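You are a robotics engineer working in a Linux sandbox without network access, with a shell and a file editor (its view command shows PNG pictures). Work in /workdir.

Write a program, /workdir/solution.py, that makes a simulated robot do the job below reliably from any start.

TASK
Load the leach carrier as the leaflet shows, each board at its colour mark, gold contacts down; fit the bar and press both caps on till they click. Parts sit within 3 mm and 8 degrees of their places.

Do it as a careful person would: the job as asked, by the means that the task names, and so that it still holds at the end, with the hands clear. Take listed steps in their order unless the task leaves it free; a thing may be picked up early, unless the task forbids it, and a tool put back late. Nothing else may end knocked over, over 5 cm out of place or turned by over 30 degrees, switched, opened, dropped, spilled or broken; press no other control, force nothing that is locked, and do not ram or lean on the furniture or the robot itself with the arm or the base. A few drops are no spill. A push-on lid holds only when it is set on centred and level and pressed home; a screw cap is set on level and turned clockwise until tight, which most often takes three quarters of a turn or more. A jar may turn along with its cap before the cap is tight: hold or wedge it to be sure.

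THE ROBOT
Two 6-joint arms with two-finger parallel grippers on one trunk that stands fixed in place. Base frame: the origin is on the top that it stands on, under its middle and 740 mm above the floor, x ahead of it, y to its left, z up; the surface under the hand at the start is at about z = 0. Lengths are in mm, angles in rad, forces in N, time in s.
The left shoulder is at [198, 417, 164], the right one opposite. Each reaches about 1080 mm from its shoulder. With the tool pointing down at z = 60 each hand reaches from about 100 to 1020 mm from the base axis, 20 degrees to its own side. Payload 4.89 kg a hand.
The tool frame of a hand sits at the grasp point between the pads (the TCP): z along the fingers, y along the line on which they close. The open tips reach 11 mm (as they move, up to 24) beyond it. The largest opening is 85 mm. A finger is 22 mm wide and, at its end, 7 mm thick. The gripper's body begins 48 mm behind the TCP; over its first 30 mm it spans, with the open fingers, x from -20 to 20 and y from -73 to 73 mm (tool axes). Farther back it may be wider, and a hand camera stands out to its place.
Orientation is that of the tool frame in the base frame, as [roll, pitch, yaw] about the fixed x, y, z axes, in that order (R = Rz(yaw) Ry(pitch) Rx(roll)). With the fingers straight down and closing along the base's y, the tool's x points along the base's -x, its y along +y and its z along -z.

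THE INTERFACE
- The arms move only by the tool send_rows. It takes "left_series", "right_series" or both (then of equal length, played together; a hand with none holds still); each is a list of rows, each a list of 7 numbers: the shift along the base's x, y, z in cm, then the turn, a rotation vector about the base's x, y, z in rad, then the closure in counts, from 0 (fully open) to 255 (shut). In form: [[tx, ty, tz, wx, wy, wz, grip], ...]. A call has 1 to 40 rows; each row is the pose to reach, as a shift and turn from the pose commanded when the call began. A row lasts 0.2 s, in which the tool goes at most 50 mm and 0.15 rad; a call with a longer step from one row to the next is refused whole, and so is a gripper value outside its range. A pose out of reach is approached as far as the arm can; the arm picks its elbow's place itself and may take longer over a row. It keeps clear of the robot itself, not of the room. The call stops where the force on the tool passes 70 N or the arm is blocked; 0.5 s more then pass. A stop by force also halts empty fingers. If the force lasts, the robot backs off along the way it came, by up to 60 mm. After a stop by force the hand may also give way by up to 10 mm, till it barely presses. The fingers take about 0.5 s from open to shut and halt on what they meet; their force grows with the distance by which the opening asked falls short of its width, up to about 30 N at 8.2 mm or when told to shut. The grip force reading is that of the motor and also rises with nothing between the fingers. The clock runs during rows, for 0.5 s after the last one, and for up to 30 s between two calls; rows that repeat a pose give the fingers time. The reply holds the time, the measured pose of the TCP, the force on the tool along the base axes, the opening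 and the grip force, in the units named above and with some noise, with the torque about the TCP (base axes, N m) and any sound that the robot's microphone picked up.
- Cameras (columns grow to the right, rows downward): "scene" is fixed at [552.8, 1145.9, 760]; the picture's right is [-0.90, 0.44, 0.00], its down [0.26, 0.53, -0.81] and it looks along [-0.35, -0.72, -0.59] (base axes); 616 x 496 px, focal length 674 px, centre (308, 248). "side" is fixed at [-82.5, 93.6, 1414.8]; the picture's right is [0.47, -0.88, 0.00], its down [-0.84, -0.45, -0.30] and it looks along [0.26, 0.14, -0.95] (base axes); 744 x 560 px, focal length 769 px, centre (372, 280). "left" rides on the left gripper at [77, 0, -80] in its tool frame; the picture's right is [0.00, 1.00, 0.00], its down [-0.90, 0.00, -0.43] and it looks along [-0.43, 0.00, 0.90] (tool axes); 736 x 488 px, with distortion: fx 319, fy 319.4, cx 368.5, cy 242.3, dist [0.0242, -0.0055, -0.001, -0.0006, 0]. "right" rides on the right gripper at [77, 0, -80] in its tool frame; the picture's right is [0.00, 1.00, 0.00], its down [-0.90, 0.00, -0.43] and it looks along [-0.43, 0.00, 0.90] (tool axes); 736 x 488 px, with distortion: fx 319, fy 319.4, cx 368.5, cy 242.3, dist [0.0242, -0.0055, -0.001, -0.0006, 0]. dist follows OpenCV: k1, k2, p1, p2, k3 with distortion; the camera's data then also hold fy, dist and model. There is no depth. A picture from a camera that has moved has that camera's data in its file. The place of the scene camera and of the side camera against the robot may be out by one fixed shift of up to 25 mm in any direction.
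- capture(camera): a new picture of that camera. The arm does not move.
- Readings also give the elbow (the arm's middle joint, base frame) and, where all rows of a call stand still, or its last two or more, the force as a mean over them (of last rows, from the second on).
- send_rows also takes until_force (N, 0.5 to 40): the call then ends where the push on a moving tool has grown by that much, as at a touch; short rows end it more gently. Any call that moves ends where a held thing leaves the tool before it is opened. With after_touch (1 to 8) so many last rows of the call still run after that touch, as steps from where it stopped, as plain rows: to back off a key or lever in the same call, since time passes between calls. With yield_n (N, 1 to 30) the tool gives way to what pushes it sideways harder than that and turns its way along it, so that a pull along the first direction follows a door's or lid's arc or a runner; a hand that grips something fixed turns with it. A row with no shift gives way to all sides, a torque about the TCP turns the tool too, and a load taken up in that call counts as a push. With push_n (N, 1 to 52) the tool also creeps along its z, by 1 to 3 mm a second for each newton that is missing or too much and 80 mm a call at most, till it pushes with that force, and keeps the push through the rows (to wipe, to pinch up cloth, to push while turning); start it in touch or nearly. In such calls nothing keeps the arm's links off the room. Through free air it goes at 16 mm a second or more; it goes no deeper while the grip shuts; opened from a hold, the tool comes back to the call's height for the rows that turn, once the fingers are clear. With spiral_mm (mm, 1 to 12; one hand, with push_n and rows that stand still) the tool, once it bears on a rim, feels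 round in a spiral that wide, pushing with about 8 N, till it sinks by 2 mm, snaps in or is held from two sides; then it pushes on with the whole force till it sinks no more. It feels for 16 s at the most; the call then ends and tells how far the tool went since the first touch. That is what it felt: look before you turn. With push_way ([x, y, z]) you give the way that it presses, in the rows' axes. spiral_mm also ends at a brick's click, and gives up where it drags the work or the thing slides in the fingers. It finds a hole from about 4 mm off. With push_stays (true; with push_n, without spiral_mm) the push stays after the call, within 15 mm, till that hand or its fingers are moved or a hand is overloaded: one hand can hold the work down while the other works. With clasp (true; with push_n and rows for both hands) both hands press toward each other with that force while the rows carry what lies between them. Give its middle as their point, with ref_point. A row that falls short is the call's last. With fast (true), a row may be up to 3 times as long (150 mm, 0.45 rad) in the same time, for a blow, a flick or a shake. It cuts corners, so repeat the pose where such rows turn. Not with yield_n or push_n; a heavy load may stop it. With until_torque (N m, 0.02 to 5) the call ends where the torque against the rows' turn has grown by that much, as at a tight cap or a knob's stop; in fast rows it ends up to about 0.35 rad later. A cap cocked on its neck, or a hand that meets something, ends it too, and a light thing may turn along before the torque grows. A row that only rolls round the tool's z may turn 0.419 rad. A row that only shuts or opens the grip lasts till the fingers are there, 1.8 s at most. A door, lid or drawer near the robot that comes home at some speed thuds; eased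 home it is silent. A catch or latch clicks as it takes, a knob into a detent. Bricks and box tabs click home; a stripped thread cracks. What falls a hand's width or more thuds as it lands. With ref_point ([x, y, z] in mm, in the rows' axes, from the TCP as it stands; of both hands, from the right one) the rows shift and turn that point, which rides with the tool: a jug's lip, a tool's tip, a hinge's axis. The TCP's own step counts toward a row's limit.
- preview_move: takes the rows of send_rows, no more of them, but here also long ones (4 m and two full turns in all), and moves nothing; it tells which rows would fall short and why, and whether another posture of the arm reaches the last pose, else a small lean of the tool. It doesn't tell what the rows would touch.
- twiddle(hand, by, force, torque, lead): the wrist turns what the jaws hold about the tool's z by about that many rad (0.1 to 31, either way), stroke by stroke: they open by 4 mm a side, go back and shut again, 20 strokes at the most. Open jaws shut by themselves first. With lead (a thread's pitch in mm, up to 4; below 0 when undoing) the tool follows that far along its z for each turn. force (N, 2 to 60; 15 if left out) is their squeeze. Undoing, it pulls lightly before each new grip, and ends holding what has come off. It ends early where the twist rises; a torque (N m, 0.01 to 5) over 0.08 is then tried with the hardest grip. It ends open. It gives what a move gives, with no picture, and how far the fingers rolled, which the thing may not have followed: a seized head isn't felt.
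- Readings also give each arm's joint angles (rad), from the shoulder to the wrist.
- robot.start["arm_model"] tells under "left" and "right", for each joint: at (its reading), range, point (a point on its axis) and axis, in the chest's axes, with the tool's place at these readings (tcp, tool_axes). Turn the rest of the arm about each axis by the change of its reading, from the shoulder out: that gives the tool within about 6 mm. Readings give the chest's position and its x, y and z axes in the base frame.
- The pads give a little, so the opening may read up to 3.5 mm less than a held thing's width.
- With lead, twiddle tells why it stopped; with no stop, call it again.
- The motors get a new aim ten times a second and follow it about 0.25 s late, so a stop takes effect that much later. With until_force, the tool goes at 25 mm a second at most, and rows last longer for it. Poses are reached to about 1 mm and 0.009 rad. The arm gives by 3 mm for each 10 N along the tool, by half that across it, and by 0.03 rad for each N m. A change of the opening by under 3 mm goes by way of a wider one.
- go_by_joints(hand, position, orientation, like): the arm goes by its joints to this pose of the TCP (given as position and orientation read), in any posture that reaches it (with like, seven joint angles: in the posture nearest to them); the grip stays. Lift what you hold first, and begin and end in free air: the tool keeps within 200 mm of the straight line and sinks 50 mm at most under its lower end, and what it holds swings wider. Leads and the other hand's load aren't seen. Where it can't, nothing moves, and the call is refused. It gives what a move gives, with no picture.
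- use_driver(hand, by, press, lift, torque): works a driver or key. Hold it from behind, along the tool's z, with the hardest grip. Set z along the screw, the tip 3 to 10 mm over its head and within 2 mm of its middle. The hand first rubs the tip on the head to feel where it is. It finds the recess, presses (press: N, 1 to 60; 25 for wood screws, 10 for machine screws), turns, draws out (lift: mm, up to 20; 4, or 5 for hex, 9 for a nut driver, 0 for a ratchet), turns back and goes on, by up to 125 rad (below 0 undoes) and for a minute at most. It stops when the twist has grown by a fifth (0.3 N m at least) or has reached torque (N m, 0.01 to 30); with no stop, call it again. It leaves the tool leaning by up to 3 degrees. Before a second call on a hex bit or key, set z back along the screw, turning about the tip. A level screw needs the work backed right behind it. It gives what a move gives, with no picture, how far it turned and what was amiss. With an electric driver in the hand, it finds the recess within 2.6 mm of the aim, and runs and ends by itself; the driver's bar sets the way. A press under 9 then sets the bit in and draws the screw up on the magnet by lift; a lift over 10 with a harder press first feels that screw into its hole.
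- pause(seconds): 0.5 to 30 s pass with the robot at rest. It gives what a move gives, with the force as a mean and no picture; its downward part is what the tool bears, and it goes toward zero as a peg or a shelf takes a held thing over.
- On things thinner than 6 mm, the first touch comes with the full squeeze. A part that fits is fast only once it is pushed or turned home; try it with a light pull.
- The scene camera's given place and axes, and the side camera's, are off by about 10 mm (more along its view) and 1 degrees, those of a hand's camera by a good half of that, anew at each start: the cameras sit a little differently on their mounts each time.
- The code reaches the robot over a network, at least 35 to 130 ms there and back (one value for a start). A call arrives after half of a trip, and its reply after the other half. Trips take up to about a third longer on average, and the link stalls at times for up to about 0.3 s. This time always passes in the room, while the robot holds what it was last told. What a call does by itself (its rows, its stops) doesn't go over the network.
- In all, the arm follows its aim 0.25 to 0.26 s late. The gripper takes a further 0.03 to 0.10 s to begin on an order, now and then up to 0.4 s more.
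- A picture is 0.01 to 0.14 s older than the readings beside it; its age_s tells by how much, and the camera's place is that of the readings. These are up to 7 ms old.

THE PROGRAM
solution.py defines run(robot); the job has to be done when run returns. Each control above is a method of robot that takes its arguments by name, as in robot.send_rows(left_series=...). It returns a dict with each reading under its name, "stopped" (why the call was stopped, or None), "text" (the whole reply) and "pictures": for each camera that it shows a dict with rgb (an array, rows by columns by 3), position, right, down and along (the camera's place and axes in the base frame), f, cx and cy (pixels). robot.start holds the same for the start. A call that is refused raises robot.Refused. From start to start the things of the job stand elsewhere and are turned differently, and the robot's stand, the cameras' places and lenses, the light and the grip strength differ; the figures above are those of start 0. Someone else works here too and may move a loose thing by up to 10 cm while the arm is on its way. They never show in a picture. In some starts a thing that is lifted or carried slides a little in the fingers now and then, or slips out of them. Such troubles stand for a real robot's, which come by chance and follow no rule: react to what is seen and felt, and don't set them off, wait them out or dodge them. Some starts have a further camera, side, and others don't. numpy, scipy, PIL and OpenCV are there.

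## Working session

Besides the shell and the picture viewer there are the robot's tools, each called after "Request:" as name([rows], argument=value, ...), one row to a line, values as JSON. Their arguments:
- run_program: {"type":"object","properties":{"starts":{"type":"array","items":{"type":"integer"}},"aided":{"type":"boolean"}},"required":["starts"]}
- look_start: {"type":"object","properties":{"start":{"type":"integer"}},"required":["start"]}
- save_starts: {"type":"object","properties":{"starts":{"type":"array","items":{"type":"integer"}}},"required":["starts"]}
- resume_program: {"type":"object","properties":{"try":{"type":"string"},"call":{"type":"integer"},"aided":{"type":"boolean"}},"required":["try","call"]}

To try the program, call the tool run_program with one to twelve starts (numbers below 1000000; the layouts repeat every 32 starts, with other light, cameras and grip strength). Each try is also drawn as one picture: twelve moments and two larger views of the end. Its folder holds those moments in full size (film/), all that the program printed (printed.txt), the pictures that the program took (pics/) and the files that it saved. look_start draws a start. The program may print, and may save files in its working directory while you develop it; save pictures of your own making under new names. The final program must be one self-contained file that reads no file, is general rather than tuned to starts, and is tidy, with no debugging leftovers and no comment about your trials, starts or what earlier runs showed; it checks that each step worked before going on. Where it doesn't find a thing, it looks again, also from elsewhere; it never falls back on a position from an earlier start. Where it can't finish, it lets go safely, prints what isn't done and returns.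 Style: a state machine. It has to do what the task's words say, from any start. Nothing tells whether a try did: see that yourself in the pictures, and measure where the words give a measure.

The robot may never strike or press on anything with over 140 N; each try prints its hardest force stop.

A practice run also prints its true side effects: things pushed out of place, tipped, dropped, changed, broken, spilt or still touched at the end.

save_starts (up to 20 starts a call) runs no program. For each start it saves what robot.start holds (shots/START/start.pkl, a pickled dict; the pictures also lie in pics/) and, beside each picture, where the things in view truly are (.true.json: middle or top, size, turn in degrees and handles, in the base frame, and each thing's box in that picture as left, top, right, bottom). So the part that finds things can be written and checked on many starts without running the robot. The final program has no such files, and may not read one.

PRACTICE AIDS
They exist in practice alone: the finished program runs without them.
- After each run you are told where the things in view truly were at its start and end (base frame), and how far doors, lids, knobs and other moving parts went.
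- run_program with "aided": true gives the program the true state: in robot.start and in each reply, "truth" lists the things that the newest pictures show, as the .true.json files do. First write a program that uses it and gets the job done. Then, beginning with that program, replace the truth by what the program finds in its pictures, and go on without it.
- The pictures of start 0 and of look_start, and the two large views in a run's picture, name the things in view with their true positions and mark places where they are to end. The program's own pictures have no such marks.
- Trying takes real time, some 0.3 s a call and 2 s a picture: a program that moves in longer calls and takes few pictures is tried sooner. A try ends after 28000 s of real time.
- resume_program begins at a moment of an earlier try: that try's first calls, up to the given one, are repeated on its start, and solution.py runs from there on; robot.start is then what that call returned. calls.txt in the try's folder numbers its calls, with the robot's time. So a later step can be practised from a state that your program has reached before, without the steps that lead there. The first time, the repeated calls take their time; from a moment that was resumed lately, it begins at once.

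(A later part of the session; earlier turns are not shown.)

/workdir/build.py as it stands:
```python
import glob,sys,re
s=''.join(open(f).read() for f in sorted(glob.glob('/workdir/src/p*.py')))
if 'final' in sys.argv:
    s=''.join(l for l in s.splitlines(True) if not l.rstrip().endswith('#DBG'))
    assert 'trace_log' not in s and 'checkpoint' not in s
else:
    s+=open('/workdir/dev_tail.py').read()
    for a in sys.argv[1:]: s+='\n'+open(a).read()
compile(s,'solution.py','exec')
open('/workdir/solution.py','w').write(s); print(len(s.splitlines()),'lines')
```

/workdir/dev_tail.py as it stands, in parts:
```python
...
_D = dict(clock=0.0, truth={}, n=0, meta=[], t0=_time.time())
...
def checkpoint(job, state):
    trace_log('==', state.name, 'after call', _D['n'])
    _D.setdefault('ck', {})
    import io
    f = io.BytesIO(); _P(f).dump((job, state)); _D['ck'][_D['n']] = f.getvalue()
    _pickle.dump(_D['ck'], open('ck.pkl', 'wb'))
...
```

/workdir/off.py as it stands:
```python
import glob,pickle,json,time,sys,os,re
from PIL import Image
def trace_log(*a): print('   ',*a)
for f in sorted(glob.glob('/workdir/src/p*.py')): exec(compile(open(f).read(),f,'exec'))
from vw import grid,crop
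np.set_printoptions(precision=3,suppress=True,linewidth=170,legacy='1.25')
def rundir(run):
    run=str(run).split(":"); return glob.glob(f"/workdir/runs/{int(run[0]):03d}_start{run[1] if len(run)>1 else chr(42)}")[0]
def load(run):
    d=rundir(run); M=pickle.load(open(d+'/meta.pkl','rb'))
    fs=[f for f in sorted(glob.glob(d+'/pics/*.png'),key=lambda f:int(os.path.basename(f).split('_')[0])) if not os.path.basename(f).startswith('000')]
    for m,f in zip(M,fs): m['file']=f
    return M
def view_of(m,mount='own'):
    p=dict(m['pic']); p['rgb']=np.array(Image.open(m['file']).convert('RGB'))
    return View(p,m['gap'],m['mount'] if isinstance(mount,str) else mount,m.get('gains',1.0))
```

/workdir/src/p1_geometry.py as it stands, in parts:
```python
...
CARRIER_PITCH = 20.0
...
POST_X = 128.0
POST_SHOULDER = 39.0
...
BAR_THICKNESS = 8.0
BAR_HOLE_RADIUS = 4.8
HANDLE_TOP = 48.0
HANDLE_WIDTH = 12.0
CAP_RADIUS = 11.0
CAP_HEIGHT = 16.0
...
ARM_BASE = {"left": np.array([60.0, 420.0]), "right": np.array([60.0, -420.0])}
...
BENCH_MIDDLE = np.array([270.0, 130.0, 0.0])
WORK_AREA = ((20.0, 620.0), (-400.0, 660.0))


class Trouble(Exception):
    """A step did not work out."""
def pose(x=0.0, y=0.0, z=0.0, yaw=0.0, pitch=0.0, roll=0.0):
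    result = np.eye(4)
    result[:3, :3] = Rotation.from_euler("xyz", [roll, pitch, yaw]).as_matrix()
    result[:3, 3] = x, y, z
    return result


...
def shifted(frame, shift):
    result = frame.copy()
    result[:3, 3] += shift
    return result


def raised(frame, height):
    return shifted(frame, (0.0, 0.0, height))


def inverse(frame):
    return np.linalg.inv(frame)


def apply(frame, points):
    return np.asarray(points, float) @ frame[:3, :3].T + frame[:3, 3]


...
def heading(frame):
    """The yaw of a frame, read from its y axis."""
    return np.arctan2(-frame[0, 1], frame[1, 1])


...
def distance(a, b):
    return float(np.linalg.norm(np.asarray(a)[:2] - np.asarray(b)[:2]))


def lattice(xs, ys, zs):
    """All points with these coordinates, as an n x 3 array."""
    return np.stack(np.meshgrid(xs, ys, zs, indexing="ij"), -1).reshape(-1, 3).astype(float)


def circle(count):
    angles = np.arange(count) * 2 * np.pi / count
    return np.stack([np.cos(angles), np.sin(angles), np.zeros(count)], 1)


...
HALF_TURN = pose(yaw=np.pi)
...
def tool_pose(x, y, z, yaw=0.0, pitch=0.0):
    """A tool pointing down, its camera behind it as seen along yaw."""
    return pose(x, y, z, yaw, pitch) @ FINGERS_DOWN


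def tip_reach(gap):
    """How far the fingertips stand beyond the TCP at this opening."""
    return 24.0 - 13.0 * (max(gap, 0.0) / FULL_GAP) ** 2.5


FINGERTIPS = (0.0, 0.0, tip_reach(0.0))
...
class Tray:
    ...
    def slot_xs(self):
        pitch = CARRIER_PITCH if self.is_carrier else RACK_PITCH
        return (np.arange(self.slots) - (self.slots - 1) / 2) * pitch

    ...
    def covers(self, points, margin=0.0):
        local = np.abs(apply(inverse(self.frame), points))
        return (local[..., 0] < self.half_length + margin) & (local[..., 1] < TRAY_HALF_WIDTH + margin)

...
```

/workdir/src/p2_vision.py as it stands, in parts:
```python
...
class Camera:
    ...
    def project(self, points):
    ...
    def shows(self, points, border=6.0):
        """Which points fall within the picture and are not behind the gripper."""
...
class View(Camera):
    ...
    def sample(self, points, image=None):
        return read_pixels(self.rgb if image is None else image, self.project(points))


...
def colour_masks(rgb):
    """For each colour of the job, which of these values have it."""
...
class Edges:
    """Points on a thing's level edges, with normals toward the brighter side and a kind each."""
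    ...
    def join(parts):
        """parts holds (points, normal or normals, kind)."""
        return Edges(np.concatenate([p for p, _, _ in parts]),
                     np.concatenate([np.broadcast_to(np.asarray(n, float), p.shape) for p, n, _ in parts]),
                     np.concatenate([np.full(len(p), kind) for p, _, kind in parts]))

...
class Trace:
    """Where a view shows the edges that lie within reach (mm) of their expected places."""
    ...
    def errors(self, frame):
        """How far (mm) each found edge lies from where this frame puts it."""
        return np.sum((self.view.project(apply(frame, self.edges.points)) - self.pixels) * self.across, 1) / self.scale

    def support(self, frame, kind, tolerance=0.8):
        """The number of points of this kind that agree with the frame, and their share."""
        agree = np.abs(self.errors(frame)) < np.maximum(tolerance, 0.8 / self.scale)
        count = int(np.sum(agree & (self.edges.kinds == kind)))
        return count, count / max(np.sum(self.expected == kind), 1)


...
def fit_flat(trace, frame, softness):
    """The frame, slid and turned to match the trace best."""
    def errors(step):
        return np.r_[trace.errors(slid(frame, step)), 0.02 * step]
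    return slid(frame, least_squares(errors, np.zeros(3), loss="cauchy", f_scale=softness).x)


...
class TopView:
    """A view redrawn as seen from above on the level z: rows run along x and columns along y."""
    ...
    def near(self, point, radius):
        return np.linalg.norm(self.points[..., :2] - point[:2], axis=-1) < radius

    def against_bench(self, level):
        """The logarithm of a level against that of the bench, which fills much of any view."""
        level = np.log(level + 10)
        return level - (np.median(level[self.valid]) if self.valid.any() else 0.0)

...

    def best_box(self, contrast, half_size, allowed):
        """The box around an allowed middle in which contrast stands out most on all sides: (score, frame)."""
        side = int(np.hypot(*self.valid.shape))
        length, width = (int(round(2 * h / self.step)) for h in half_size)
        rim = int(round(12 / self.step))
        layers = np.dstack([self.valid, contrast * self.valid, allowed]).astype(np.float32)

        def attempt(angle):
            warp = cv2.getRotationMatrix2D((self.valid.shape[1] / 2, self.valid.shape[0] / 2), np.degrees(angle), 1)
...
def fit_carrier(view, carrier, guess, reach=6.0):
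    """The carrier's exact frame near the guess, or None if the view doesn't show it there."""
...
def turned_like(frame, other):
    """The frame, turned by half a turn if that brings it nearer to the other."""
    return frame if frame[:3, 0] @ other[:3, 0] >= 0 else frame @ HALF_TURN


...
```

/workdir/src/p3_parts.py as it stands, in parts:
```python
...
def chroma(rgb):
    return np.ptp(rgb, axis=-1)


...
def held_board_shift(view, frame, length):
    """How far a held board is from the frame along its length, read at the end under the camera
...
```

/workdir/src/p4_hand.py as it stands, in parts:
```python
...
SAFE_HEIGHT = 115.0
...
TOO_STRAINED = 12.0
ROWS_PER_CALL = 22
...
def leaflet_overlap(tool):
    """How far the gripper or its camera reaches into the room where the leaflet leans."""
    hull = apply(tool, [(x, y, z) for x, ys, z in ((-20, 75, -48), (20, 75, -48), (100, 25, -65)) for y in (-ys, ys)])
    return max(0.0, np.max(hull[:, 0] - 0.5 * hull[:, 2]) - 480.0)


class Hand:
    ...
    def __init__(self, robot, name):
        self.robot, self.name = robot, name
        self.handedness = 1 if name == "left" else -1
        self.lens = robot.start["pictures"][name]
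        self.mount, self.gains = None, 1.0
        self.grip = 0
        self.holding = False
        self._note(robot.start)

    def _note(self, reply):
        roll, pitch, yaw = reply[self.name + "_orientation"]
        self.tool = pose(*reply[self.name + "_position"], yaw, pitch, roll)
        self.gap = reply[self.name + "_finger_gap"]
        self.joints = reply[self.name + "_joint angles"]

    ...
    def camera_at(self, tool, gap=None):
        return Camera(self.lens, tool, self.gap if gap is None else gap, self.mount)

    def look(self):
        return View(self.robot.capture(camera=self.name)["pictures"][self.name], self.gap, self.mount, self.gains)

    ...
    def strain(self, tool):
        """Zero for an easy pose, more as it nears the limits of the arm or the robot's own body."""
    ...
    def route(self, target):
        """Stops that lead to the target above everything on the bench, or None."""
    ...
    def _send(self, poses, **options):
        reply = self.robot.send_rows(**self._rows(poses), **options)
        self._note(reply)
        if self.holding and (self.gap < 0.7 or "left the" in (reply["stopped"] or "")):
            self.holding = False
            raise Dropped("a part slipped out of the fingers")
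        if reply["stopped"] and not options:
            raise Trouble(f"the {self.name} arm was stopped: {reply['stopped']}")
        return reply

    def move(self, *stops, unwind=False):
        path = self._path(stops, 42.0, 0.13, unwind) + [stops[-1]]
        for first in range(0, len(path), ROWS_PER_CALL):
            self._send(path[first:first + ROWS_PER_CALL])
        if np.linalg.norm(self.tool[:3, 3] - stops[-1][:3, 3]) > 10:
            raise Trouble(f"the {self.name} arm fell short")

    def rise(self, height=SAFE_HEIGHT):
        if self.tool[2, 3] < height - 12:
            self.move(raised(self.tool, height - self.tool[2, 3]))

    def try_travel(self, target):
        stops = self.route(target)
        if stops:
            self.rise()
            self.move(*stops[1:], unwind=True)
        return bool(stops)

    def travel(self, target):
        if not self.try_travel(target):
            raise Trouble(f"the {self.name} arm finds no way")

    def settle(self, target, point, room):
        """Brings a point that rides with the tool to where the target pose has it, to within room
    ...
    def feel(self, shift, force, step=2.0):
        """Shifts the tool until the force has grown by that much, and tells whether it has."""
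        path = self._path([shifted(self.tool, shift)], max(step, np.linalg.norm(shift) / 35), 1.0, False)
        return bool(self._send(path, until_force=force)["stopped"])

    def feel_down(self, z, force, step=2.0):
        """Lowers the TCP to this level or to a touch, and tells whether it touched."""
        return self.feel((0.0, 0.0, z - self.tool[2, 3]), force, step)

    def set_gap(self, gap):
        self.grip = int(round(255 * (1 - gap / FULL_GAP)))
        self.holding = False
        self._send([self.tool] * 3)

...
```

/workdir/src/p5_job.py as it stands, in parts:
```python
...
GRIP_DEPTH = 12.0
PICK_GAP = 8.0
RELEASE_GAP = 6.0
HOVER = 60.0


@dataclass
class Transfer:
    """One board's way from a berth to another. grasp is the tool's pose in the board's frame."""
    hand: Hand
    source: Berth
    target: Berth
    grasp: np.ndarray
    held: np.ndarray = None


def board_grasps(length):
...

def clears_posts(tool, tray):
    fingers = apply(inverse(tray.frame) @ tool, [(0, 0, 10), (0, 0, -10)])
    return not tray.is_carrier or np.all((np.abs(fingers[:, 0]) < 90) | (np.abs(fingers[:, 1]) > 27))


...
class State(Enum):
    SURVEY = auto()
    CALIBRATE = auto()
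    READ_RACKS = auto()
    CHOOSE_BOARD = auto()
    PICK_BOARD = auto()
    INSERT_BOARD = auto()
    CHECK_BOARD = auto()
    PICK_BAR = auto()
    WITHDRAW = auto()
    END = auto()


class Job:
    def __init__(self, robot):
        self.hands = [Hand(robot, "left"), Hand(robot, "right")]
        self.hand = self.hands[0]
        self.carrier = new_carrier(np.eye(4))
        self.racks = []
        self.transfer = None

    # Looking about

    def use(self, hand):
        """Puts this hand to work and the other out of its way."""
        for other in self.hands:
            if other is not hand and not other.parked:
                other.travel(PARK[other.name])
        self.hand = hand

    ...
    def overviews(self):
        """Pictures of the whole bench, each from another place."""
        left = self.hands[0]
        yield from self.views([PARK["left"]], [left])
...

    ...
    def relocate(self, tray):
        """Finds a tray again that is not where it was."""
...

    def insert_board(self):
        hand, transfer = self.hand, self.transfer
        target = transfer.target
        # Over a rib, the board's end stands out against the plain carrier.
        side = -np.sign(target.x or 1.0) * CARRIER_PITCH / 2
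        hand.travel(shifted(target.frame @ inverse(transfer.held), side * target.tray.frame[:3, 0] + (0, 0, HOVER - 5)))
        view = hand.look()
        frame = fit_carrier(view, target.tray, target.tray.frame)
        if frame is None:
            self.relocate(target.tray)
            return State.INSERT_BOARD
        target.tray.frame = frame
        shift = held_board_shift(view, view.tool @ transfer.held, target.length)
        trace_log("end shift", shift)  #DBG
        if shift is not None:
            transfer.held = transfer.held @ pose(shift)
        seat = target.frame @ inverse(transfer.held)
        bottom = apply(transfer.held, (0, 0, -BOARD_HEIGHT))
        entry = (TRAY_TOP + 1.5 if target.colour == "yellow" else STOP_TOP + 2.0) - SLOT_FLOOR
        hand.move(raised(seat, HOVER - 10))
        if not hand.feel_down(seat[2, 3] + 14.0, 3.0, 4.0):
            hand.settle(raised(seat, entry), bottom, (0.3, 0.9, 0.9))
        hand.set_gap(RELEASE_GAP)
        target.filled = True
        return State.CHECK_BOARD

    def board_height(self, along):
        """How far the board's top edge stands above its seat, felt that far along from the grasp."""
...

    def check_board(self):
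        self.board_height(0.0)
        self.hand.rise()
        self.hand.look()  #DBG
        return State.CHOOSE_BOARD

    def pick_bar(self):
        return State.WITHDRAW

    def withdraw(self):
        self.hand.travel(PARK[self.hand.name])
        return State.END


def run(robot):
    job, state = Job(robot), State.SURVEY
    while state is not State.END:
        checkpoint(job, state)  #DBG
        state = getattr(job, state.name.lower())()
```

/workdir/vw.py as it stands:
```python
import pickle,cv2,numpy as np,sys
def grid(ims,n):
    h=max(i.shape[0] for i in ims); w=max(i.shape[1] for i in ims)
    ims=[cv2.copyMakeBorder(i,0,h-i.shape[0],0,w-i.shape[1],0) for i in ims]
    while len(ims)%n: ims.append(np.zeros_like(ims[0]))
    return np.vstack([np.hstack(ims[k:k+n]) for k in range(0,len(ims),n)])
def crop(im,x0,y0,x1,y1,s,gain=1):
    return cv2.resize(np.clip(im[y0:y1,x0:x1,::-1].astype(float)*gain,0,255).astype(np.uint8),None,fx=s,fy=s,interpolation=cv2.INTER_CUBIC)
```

```bash
cd /workdir && cat >> src/p3_parts.py <<'E'


# ---------------------------------------------------------------------------------------------
# The bar and the caps

def spot_bar(view, trays):
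    """A rough frame for the bar on the bench, from its two dark holes in even grey; or None."""
    top = TopView(view, BAR_THICKNESS, step=1.5)
    for tray in trays:
        top.valid &= ~tray.covers(top.points)
    level = cv2.GaussianBlur(np.log(top.rgb.max(2) + 10), (0, 0), 1.0)
    offsets = np.round(circle(12)[:, :2] * 10.5 / top.step).astype(int)
    depth = np.min([np.roll(level, offset, (0, 1)) for offset in offsets], 0) - level
    holes = np.argwhere(top.valid & (depth > 0.12) & (depth == cv2.dilate(depth, np.ones((7, 7)))))
    holes = sorted(map(tuple, holes), key=lambda hole: -depth[hole])[:60]
    best, frame = 0.0, None
    for a, b in itertools.combinations(holes, 2):
        span = top.points[a] - top.points[b]
        if abs(np.linalg.norm(span) - 2 * POST_X) < 7:
            guess = pose(*(top.points[a] + top.points[b])[:2] / 2, 0.0, np.arctan2(span[1], span[0]))
            plate = apply(guess, lattice(np.r_[-116:-84:4, 88:117:4], [-9.0, 0.0, 9.0], [BAR_THICKNESS]))
            rgb = view.sample(plate[view.shows(plate)]) + 10 if view.shows(plate).any() else np.eye(3) + 1
            score = min(depth[a], depth[b]) - np.log(rgb.max(1)).std() - 2 * max(np.mean(chroma(rgb) / rgb.max(1)) - 0.15, 0)
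            trace_log("holes", np.round(guess[:2, 3]), round(np.degrees(heading(guess))), round(depth[a], 2), round(depth[b], 2), round(score, 2))  #DBG
            if score > best:
                best, frame = score, guess
    return frame


def fit_bar(view, guess):
    """The bar's exact frame near the guess, from the rims of its holes; or None."""
    centres = []
    for x in (-POST_X, POST_X):
        points = apply(guess, lattice(x + np.arange(-16.0, 16.1, 0.5), np.arange(-16.0, 16.1, 0.5), [BAR_THICKNESS]))
        level = np.log(view.sample(points, view.grey).clip(0) + 10).reshape(65, 65)
        disc = cv2.circle(np.ones((29, 29), np.float32), (14, 14), round(2 * BAR_HOLE_RADIUS), 0.0, -1)
        _, match, _, (column, row) = cv2.minMaxLoc(cv2.matchTemplate(level, disc, cv2.TM_CCOEFF_NORMED))
        centres.append(points[(row + 14) * 65 + column + 14])
        trace_log("hole match", round(match, 2), np.round(centres[-1], 1))  #DBG
        if match < 0.6 or not view.shows(centres[-1]):
            return None
    span = centres[1] - centres[0]
    frame = pose(*np.mean(centres, 0)[:2], guess[2, 3], np.arctan2(span[1], span[0]))
    rims = Edges.join([(BAR_HOLE_RADIUS * circle(32) + (x, 0, BAR_THICKNESS), circle(32), "slot") for x in (-POST_X, POST_X)])
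    for reach in (2.0, 1.2):
        trace = Trace(view, frame, rims, reach)
        frame = fit_flat(trace, frame, 0.4)
    trace_log("bar", np.round(frame[:2, 3], 2), round(np.degrees(heading(frame)), 2), round(np.linalg.norm(span), 1), trace.support(frame, "slot"), round(np.median(trace.errors(frame)), 2))  #DBG
    return frame if abs(np.linalg.norm(span) - 2 * POST_X) < 4 and trace.support(frame, "slot")[1] > 0.5 else None


def spot_caps(view, trays):
    """Rough places of the round orange things of a cap's size that stand on the bare bench."""
    top = TopView(view, 0.7 * CAP_HEIGHT, CAP_AREA, 1.5)
    count, labels, stats, middles = cv2.connectedComponentsWithStats((colour_masks(top.rgb)["orange"] & top.valid).astype(np.uint8))
    bare, places = top.bareness(), []
    for (_, _, width, height, area), (column, row) in zip(stats[1:], middles[1:]):
        place = top.points[0, 0] * (1, 1, 0) + (top.step * row, top.step * column, 0.0)
        size = area * top.step ** 2 / (np.pi * CAP_RADIUS ** 2)
        if 0.45 < size < 2.2 and max(width, height) * top.step < 45 and not any(tray.covers(place) for tray in trays):
            ring = top.near(place, 34) & ~top.near(place, 22) & top.valid
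            trace_log("cap?", np.round(place), round(size, 2), round(bare[ring].mean(), 2))  #DBG
            if bare[ring].mean() > 0.4:
                places.append((abs(size - 1.2) - 2 * bare[ring].mean(), place))
    return [place for _, place in sorted(places, key=lambda entry: entry[0])]


def fit_cap(view, guess):
    """The middle of the foot of an upright cap near the guess, from its outline; or None."""
    def outline(place):
        rims = np.concatenate([place + CAP_RADIUS * circle(48) + (0, 0, z) for z in (0.0, CAP_HEIGHT)])
        moments = cv2.moments(cv2.convexHull(view.project(rims).astype(np.float32)))
        return np.array([moments["m10"], moments["m01"]]) / moments["m00"], moments["m00"]

    orange = cv2.morphologyEx(colour_masks(view.rgb)["orange"].astype(np.uint8), cv2.MORPH_CLOSE, np.ones((3, 3)))
    _, _, stats, middles = cv2.connectedComponentsWithStats(orange)
    middle, area = outline(guess)
    blobs = [k for k in range(1, len(stats)) if stats[k, cv2.CC_STAT_AREA] > 0.5 * area]
    if not blobs:
        return None
    blob = min(blobs, key=lambda k: np.linalg.norm(middles[k] - middle))
    shift = least_squares(lambda s: outline(guess + (*s, 0.0))[0] - middles[blob], np.ones(2), diff_step=0.2).x
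    place = guess + (*shift, 0.0)
    size = stats[blob, cv2.CC_STAT_AREA] / outline(place)[1]
    trace_log("cap", np.round(place, 2), round(size, 2))  #DBG
    return place if np.linalg.norm(shift) < 15 and 0.8 < size < 1.2 else None
E
python3 - <<'E'
p='/workdir/src/p2_vision.py'; s=open(p).read()
s=s.replace('''    def best_box(self''','''    def bareness(self):
        """Where the view shows nothing but the grey bench."""
        level = self.rgb.max(2)
        return self.valid & (np.abs(self.against_bench(level) + 0.1) < 0.45) & (np.ptp(self.rgb, axis=2) < 4 + 0.2 * level)

    def pick(self, layer, points):
        """The layer's values at these points, zero outside the view."""
        cells = (np.asarray(points)[:, 1::-1] - self.points[0, 0, 1::-1]) / self.step
        return cv2.remap(layer.astype(np.float32), cells[None].astype(np.float32), None, cv2.INTER_NEAREST)[0]

    def best_box(self''')
open(p,'w').write(s)
p='/workdir/src/p1_geometry.py'; s=open(p).read()
s=s.replace('WORK_AREA = ((20.0, 620.0), (-400.0, 660.0))','WORK_AREA = ((20.0, 620.0), (-400.0, 660.0))\nCAP_AREA = ((-20.0, 720.0), (-460.0, 720.0))')
open(p,'w').write(s)
E
cat > t5.py <<'E'
exec(open('off.py').read())
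ims=[]
for r in sys.argv[1:]:
  M=load(r)
  m=[m for m in M if m['by'][2]=='overviews'][1]
  v=view_of(m); print(r,[(q['centre'],q['yaw']) for q in m['truth'] if 'bar' in q['name']])
  t=time.time(); f=spot_bar(v,[]); print('  ->',None if f is None else (f[:2,3],np.degrees(heading(f))),time.time()-t)
  t=time.time(); print('  ->',spot_caps(v,[]),time.time()-t)
  top=TopView(v,0,CAP_AREA,2); im=top.rgb[:,:,::-1].astype(np.uint8).copy(); b=im.copy(); b[~top.bareness()]//=4
  ims+=[im,b]
cv2.imwrite('v/a.png',grid(ims,2))
E
python3 t5.py 17:1 17:2 17:3
```

```text
17:1 [([460.0, 123.0, 24.0], -84.0)]
    holes [460. 124.] -84 0.65 0.6 0.59
    holes [389.  94.] -49 0.65 0.17 -0.13
    holes [400. 104.] -56 0.65 0.12 -0.19
    holes [352. -42.] 17 0.65 0.12 -0.35
    holes [345. -24.] 9 0.65 0.12 -0.24
    holes [373. 142.] 56 0.6 0.13 -0.19
    holes [355.  15.] 30 0.43 0.17 -0.03
    holes [372.  -7.] 42 0.43 0.15 -0.23
    holes [327. 136.] -88 0.31 0.16 -0.03
    holes [528. 277.] 53 0.27 0.12 -0.23
    holes [331. 257.] 77 0.18 0.13 -0.48
    holes [274.  72.] 76 0.17 0.17 -0.18
    holes [320.  63.] 97 0.17 0.15 -0.1
    holes [297.  67.] 86 0.17 0.14 -0.17
    holes [261.  75.] 69 0.17 0.12 -0.21
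    holes [286.  72.] -109 0.17 0.16 -0.17
    holes [362. 264.] 135 0.17 0.12 -0.29
    holes [331.  63.] 92 0.16 0.15 -0.09
    holes [308.  67.] 81 0.16 0.14 -0.16
    holes [440. 251.] -153 0.16 0.13 -0.11
    holes [272.  75.] 65 0.16 0.12 -0.19
    holes [474. 210.] -129 0.15 0.13 -0.08
    holes [312.  16.] 49 0.15 0.12 -0.61
    holes [282.  64.] 58 0.14 0.12 -0.21
  -> (array([459.5, 123.5]), -83.9559078377589) 1.0217275619506836
    cap? [ 212. -217.    0.] 1.41 0.92
    cap? [465. 437.   0.] 1.37 1.0
    cap? [ 591. -415.    0.] 0.77 0.39
  -> [array([464.857, 437.461,   0.   ]), array([ 212.337, -217.207,    0.   ])] 0.6327836513519287
17:2 [([469.0, 143.0, 24.0], -77.0)]
    holes [468. 141.] 103 0.43 0.4 0.39
    holes [420. 211.] -62 0.31 0.19 0.04
    holes [316. 127.] -89 0.29 0.16 0.02
  -> (array([467.75, 140.75]), 103.14486761755074) 0.12055301666259766
    cap? [110. -75.   0.] 1.14 1.0
    cap? [432. 413.   0.] 1.21 1.0
    cap? [ 593. -425.    0.] 0.53 0.47
    cap? [ 594. -385.    0.] 0.77 0.67
  -> [array([432.066, 412.588,   0.   ]), array([109.828, -74.68 ,   0.   ]), array([ 594.065, -384.573,    0.   ]), array([ 592.617, -425.133,    0.   ])] 0.48064517974853516
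17:3 [([496.0, 86.0, 24.0], -92.0)]
    holes [496.  85.] 89 0.39 0.29 0.27
    holes [371. 210.] 2 0.39 0.17 -0.08
    holes [385. 150.] 29 0.39 0.17 -0.06
    holes [376. 180.] 15 0.39 0.16 -0.1
    holes [374. 190.] 11 0.39 0.16 -0.1
    holes [374. 200.] 6 0.39 0.15 -0.1
    holes [383. 160.] 25 0.39 0.12 -0.12
    holes [385. 106.] -30 0.3 0.16 -0.14
    holes [382.  22.] -31 0.29 0.17 -0.07
    holes [402.  47.] -45 0.29 0.15 -0.12
    holes [390.  34.] -37 0.29 0.14 -0.12
    holes [279. 297.] 87 0.17 0.16 -0.39
    holes [268. 294.] 82 0.17 0.16 -0.39
    holes [299. 218.] 117 0.17 0.12 -0.18
    holes [294. 297.] 80 0.16 0.16 -0.38
    holes [347. 297.] 103 0.16 0.14 -0.41
    holes [273. 274.] -98 0.16 0.15 -0.37
    holes [256. 273.] -91 0.16 0.13 -0.39
    holes [456. 148.] 13 0.14 0.13 -0.05
    holes [462. 200.] -11 0.14 0.13 -0.04
    holes [317. 285.] -62 0.14 0.13 -0.4
  -> (array([495.5 ,  85.25]), 88.65999221910029) 0.16385388374328613
    cap? [ 394. -221.    0.] 1.39 0.86
    cap? [485. 378.   0.] 1.23 1.0
    cap? [ 595. -379.    0.] 0.76 0.65
  -> [array([484.526, 377.873,   0.   ]), array([ 394.404, -220.622,    0.   ]), array([ 594.988, -378.884,    0.   ])] 0.36417555809020996
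```

View /workdir/v/a.png

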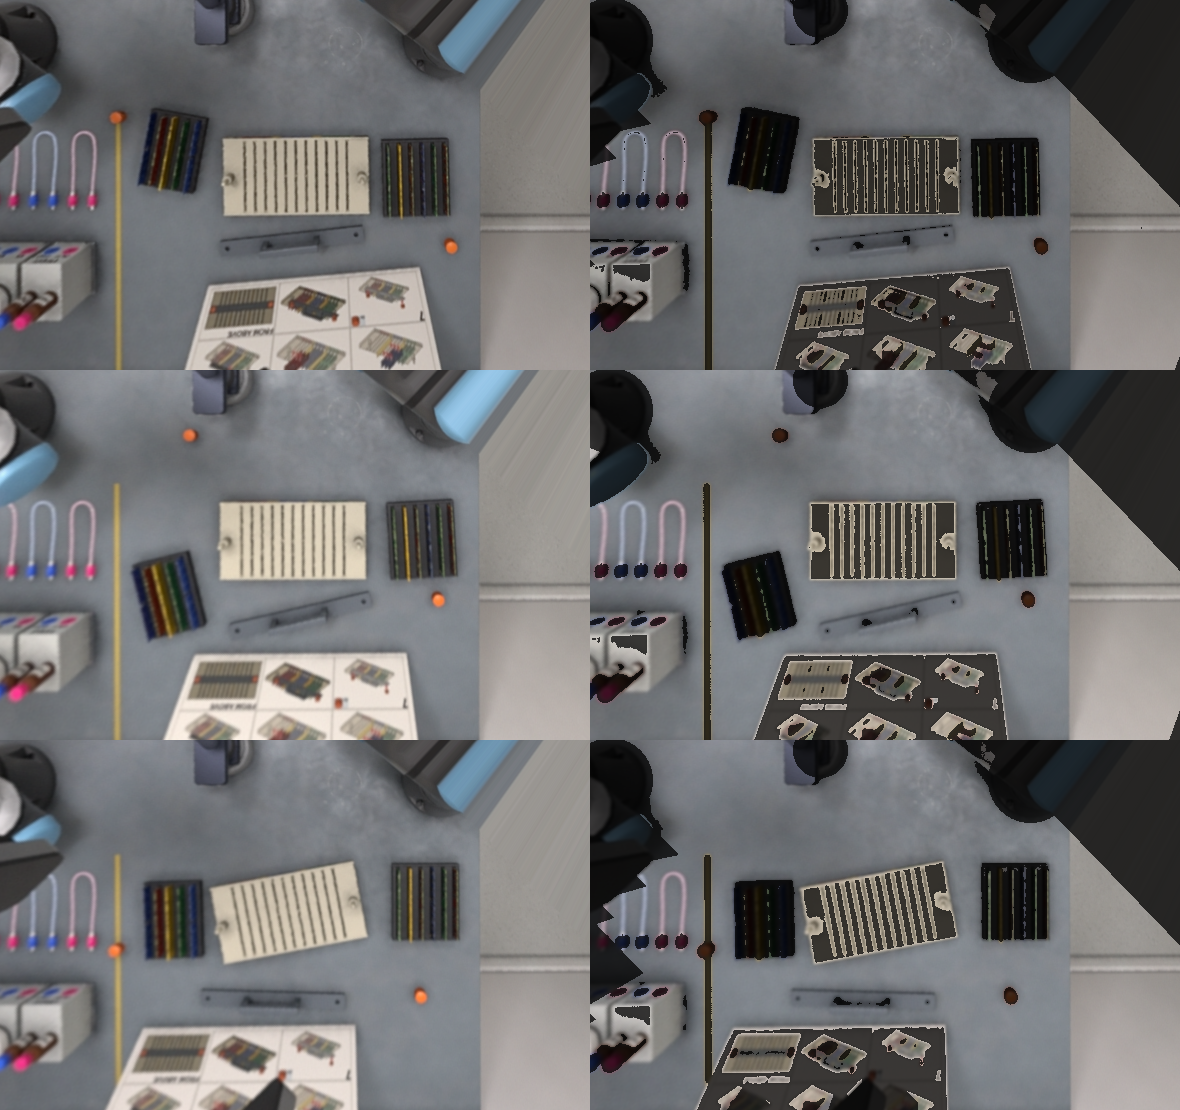

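```bash
cd /workdir && python3 - <<'E'
p='/workdir/src/p3_parts.py'; s=open(p).read()
s=s.replace('''    count, labels, stats, middles = cv2.connectedComponentsWithStats((colour_masks(top.rgb)["orange"] & top.valid).astype(np.uint8))
    bare, places = top.bareness(), []
''','''    orange = colour_masks(top.rgb)["orange"] & top.valid
    _, _, stats, middles = cv2.connectedComponentsWithStats(orange.astype(np.uint8))
    bare, bright, places = top.bareness(), orange & (top.against_bench(top.rgb[..., 0]) > 0.15), []
''')
s=s.replace('''round(bare[ring].mean(), 2))  #DBG
            if bare[ring].mean() > 0.4:''','''round(bare[ring].mean(), 2), round(bright[top.near(place, 10)].mean(), 2))  #DBG
            if bare[ring].mean() > 0.4 and bright[top.near(place, 10)].mean() > 0.3:''')
s=s.replace('''            trace_log("holes", np.round(guess[:2, 3]), round(np.degrees(heading(guess))), round(depth[a], 2), round(depth[b], 2), round(score, 2))  #DBG
            if score > best:
''','''            if score > best:
                trace_log("holes", np.round(guess[:2, 3]), round(np.degrees(heading(guess))), round(depth[a], 2), round(depth[b], 2), round(score, 2))  #DBG
''').replace("best, frame = 0.0, None","best, frame = 0.1, None")
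open(p,'w').write(s)

p='/workdir/src/p4_hand.py'; s=open(p).read()
s=s.replace("unwind) + [stops[-1]]\n","unwind) + 3 * [stops[-1]]\n")
s=s.replace('''        for first in range(0, len(path), ROWS_PER_CALL):
            self._send(path[first:first + ROWS_PER_CALL])
''','''        while path:
            count = len(path) if len(path) <= ROWS_PER_CALL + 3 else ROWS_PER_CALL
            self._send(path[:count])
            path = path[count:]
''')
s=s.replace('''        self._note(reply)
        if self.holding''','''        self._note(reply)
        self.heard_click = "click" in reply["text"]
        if self.holding''')
s=s.replace("        self.holding = False\n        self._note(robot.start)","        self.holding = self.heard_click = False\n        self._note(robot.start)")
open(p,'w').write(s)

p='/workdir/src/p5_job.py'; s=open(p).read()
s=s.replace('''    PICK_BAR = auto()
''','''    RESEAT_BOARD = auto()
    PICK_BAR = auto()
    FIT_BAR = auto()
    PICK_CAP = auto()
    FIT_CAP = auto()
    PRESS_CAP = auto()
''')
s=s.replace('''        self.transfer = None

''','''        self.transfer = None
        self.grasp = None
        self.bare_posts = [-POST_X, POST_X]
        self.post = None

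''',1)
a=s.index('    def insert_board'); b=s.index('        seat = target.frame @ inverse(transfer.held)')
s=s[:a]+'''    def sight_carrier(self, view):
        """Brings the carrier's frame up to date, and tells whether this view was enough for that."""
        frame = fit_carrier(view, self.carrier, self.carrier.frame)
        if frame is None:
            self.relocate(self.carrier)
        else:
            self.carrier.frame = frame
        return frame is not None

    def backdrops(self):
        """Tool poses from which the held board's end stands out against a plain strip of the carrier."""
        carrier, target, held = self.carrier, self.transfer.target, self.transfer.held
        taken = [berth.x for berth in carrier.berths if berth.filled]
        strips = [*(carrier.slot_xs[1:] - CARRIER_PITCH / 2), -120.0, 120.0]
        for x in sorted(strips, key=lambda x: abs(x - target.x) + 300 * any(abs(x - t) < 15 for t in taken)):
            board = shifted(target.frame, (x - target.x) * carrier.frame[:3, 0] + (0, 0, HOVER))
            eye = apply(inverse(board), self.hand.camera_at(board @ inverse(held)).eye)
            yield board @ pose(y=0.4 * eye[1]) @ inverse(held)

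    def insert_board(self):
        hand, transfer = self.hand, self.transfer
        target, shift = transfer.target, None
        for tool in itertools.islice((tool for tool in self.backdrops() if hand.try_travel(tool)), 3):
            view = hand.look()
            if not self.sight_carrier(view):
                return State.INSERT_BOARD
            shift = held_board_shift(view, view.tool @ transfer.held, target.length)
            trace_log("end shift", shift)  #DBG
            if shift is not None:
                break
        if shift is None:
            raise Trouble("the board in the fingers cannot be made out")
        transfer.held = transfer.held @ pose(shift)
'''+s[b:]
s=s.replace("hand.move(raised(seat, HOVER - 10))\n        if not","hand.move(raised(seat, HOVER))\n        if not")
a=s.index('    def check_board'); b=s.index('    def withdraw')
s=s[:a]+'''    def check_board(self):
        self.transfer.height = self.board_height(0.0)
        if self.transfer.height > 0.9:
            return State.RESEAT_BOARD
        self.hand.rise()
        return State.CHOOSE_BOARD

    def reseat_board(self):
        """Draws a board that rests on a stop toward its lower end."""
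        hand, target, grasp = self.hand, self.transfer.target, self.transfer.grasp
        along = -np.sign(grasp[0, 3] or 1.0) * min(30.0, 0.3 * target.length)
        slope = (self.board_height(along) - self.transfer.height) / along
        tool = raised(target.frame @ grasp, self.transfer.height)
        hand.move(raised(hand.tool, 10.0), raised(tool, GRIP_DEPTH + 12))
        hand.set_gap(PICK_GAP)
        if hand.feel_down(tool[2, 3], 5.0) or not hand.grasp(0.8, 4.5):
            raise Trouble("a board that is not seated could not be gripped")
        hand.feel(-np.sign(slope) * 8.0 * target.frame[:3, 0] + (0, 0, 0.5), 2.5, 1.0)
        hand.set_gap(RELEASE_GAP)
        return State.CHECK_BOARD

    def easiest(self, hand, tools, cost=lambda tool: 0.0):
        """The easiest of these tool poses that the hand can reach, or None."""
        self.use(hand)
        tools = sorted((t for t in tools if hand.strain(t) < TOO_STRAINED), key=lambda t: hand.strain(t) + cost(t))
        return next((tool for tool in tools[:6] if hand.route(tool)), None)

    def bar_seats(self):
        return [self.carrier.frame @ pose(z=POST_SHOULDER, yaw=yaw) @ BAR_GRASP for yaw in (0.0, np.pi)]

    def pick_bar(self):
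        trays = [self.carrier, *self.racks]
        bar = next((f for f in (spot_bar(view, trays) for view in self.overviews()) if f is not None), None)
        if bar is None:
            raise Trouble("the bar is nowhere to be seen")
        for hand in reversed(self.hands):
            tool = self.easiest(hand, [bar @ BAR_GRASP, bar @ HALF_TURN @ BAR_GRASP])
            if tool is not None and self.easiest(hand, self.bar_seats()) is not None:
                break
        else:
            raise Trouble("no hand can bring the bar to the carrier")
        bar = tool @ inverse(BAR_GRASP)
        hand.travel(bar @ pose(-40.0, 0.0, 70.0) @ BAR_GRASP)
        hand.set_gap(60.0)
        bar = fit_bar(hand.look(), bar)
        if bar is None:
            raise Trouble("the bar is not where it was")
        hand.set_gap(28.0)
        hand.settle(raised(bar @ BAR_GRASP, 24.0), FINGERTIPS, (0.6, 1.0, 2.0))
        if hand.feel_down((bar @ BAR_GRASP)[2, 3], 6.0) or not hand.grasp(HANDLE_WIDTH - 4, HANDLE_WIDTH + 2):
            raise Trouble("the fingers missed the bar")
        along, _, height = apply(inverse(hand.tool @ inverse(BAR_GRASP)), bar[:3, 3])
        self.held = inverse(BAR_GRASP) @ pose(along, 0.0, height)
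        hand.rise(SAFE_HEIGHT + 20)
        return State.FIT_BAR

    def fit_bar(self):
        hand = self.hand
        bar = self.easiest(hand, self.bar_seats()) @ inverse(BAR_GRASP)
        hand.travel(raised(bar @ inverse(self.held), 55.0))
        if not self.sight_carrier(hand.look()):
            return State.FIT_BAR
        seat = turned_like(self.carrier.frame @ pose(z=POST_SHOULDER), bar) @ inverse(self.held)
        if not hand.feel_down(seat[2, 3] + 28.0, 4.0, 4.0):
            hand.settle(raised(seat, 22.0), self.held[:3, 3], (0.4, 0.4, 1.5))
            hand.feel_down(seat[2, 3] - 2.0, 5.0, 1.5)
        trace_log("BAR", np.round(apply(inverse(seat @ self.held) @ hand.tool, self.held[:3, 3]), 2))  #DBG
        hand.set_gap(28.0)
        self.carrier.bar_fitted = True
        hand.rise(SAFE_HEIGHT + 20)
        return State.PICK_CAP

    def cap_seats(self, post):
        foot = apply(self.carrier.frame, (post, 0.0, POST_SHOULDER + BAR_THICKNESS))
        return cap_grasps(foot, heading(self.carrier.frame))

    def pick_cap(self):
        if not self.bare_posts:
            return State.WITHDRAW
        for view in self.overviews():
            places = spot_caps(view, [self.carrier, *self.racks])[:len(self.bare_posts)]
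            if places:
                break
        else:
            raise Trouble("no cap is to be seen")
        top = TopView(view, 0.0, CAP_AREA, 3.0)
        crowded = top.valid & ~top.bareness()
        place = max(places, key=lambda p: distance(p, ARM_BASE["right"]))
        crowded &= ~top.near(place, 20)
        cost = lambda tool: 20 * top.pick(crowded, apply(tool, GRIPPER_OUTLINE)).mean() + leaflet_overlap(tool) / 20
        for hand, post in itertools.product(reversed(self.hands), self.bare_posts):
            tool = self.easiest(hand, cap_grasps(place), cost) if min(map(hand.strain, cap_grasps(place))) < 3 else None
            if tool is not None and self.easiest(hand, self.cap_seats(post)) is not None:
                break
        else:
            raise Trouble("no hand can bring a cap to the carrier")
        self.post = post
        hand.travel(raised(tool, 70.0))
        hand.set_gap(60.0)
        exact = fit_cap(hand.look(), place)
        if exact is None:
            raise Trouble("a cap is not where it was")
        tool = shifted(tool, exact - place)
        hand.set_gap(34.0)
        hand.settle(raised(tool, 18.0), FINGERTIPS, (0.6, 1.0, 2.0))
        if hand.feel_down(tool[2, 3], 6.0) or not hand.grasp(2 * CAP_RADIUS - 4, 2 * CAP_RADIUS + 2):
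            raise Trouble("the fingers missed a cap")
        self.held = pose(*apply(inverse(hand.tool), exact) * (1, 0, 1))
        hand.rise(SAFE_HEIGHT + 20)
        return State.FIT_CAP

    def fit_cap(self):
        hand, foot = self.hand, self.held[:3, 3]
        tool = self.easiest(hand, self.cap_seats(self.post))
        hand.travel(raised(tool, 50.0))
        if not self.sight_carrier(hand.look()):
            return State.FIT_CAP
        seat = shifted(tool, apply(self.carrier.frame, (self.post, 0.0, POST_SHOULDER + BAR_THICKNESS)) - apply(tool, foot))
        if not hand.feel_down(seat[2, 3] + 20.0, 4.0, 4.0):
            hand.settle(raised(seat, 14.0), foot, (0.4, 0.4, 1.5))
            for force in (4.0, 10.0, 10.0, 10.0):
                hand.feel_down(seat[2, 3] - 6.0, force, 1.0)
                trace_log("CAP", np.round(apply(hand.tool, foot) - apply(seat, foot), 2), hand.heard_click)  #DBG
                if hand.heard_click:
                    break
        hand.set_gap(34.0)
        hand.rise(SAFE_HEIGHT + 20)
        hand.look()  #DBG
        self.bare_posts.remove(self.post)
        return State.PICK_CAP

'''+s[b:]
s=s.replace('''    held: np.ndarray = None
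''','''    held: np.ndarray = None
    height: float = 0.0
''')
s=s.replace('''HOVER = 60.0
''','''HOVER = 60.0
BAR_GRASP = tool_pose(0.0, 0.0, HANDLE_TOP - 18.0 + tip_reach(HANDLE_WIDTH))
GRIPPER_OUTLINE = np.r_[lattice([-12, 0, 12], [-45, -35, -25, 25, 35, 45], [0]), lattice([60, 80, 100], [-25, 0, 25], [0])]
''')
s=s.replace('''def clears_posts''','''def cap_grasps(foot, yaw=0.0):
    """Tool poses that hold an upright cap with its foot at this point."""
    return [tool_pose(*foot + (0, 0, 3.0 + tip_reach(2 * CAP_RADIUS)), yaw + k * np.pi / 6) for k in range(12)]


def clears_posts''')
open(p,'w').write(s)
E
cat > e3.py <<'E'
def _run(robot):
    job, state = Job(robot), State.SURVEY; n=0
    while state is not State.END:
        checkpoint(job, state)
        try: state = getattr(job, state.name.lower())()
        except Trouble as e:
            trace_log('TROUBLE', state.name, repr(e), job.hand.tool[:3,3].round()); n+=1
            if n>6 or state in (State.SURVEY,State.CALIBRATE,State.READ_RACKS): raise
            job.hand.set_gap(max(job.hand.gap,8)); job.hand.rise(160); job.hand.set_gap(85); job.hand.look()
            trace_log('TROUBLE truth',[(q['name'][:5],q['centre'],q['yaw'],q['tilt']) for q in _D['truth'] or [] if q['tilt'] or q['centre'][2] not in (23,24,29)])
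            if 'BOARD' in state.name: job.transfer.source.filled=False; job.transfer.target.filled=True; state=State.CHOOSE_BOARD
            elif 'BAR' in state.name: state=State.PICK_BAR
            else: state=State.PICK_CAP
E
sed -i "s|elif 'TROUBLE' in l or 'Error' in l or 'Trouble' in l or 'Dropped' in l: print('\\\\n  !!',l\[:200\])|elif 'TROUBLE' in l or 'Error' in l: print('\\\\n  !!',l[:300])\n        elif len(w)>1 and w[1] in ('BAR','CAP','bar','cap'): print('\\\\n',l[:120],end='')|" summ.py; python3 t5.py 17:1 17:2 17:3 | grep -E "cap\?"; python3 build.py e3.py
```

```text
    cap? [ 212. -217.    0.] 1.41 0.92 0.82
    cap? [465. 437.   0.] 1.37 1.0 1.0
    cap? [ 591. -415.    0.] 0.77 0.39 0.0
    cap? [110. -75.   0.] 1.14 1.0 0.96
    cap? [432. 413.   0.] 1.21 1.0 1.0
    cap? [ 593. -425.    0.] 0.53 0.47 0.0
    cap? [ 594. -385.    0.] 0.77 0.67 0.0
    cap? [ 394. -221.    0.] 1.39 0.86 1.0
    cap? [485. 378.   0.] 1.23 1.0 1.0
    cap? [ 595. -379.    0.] 0.76 0.65 0.0
1566 lines
```

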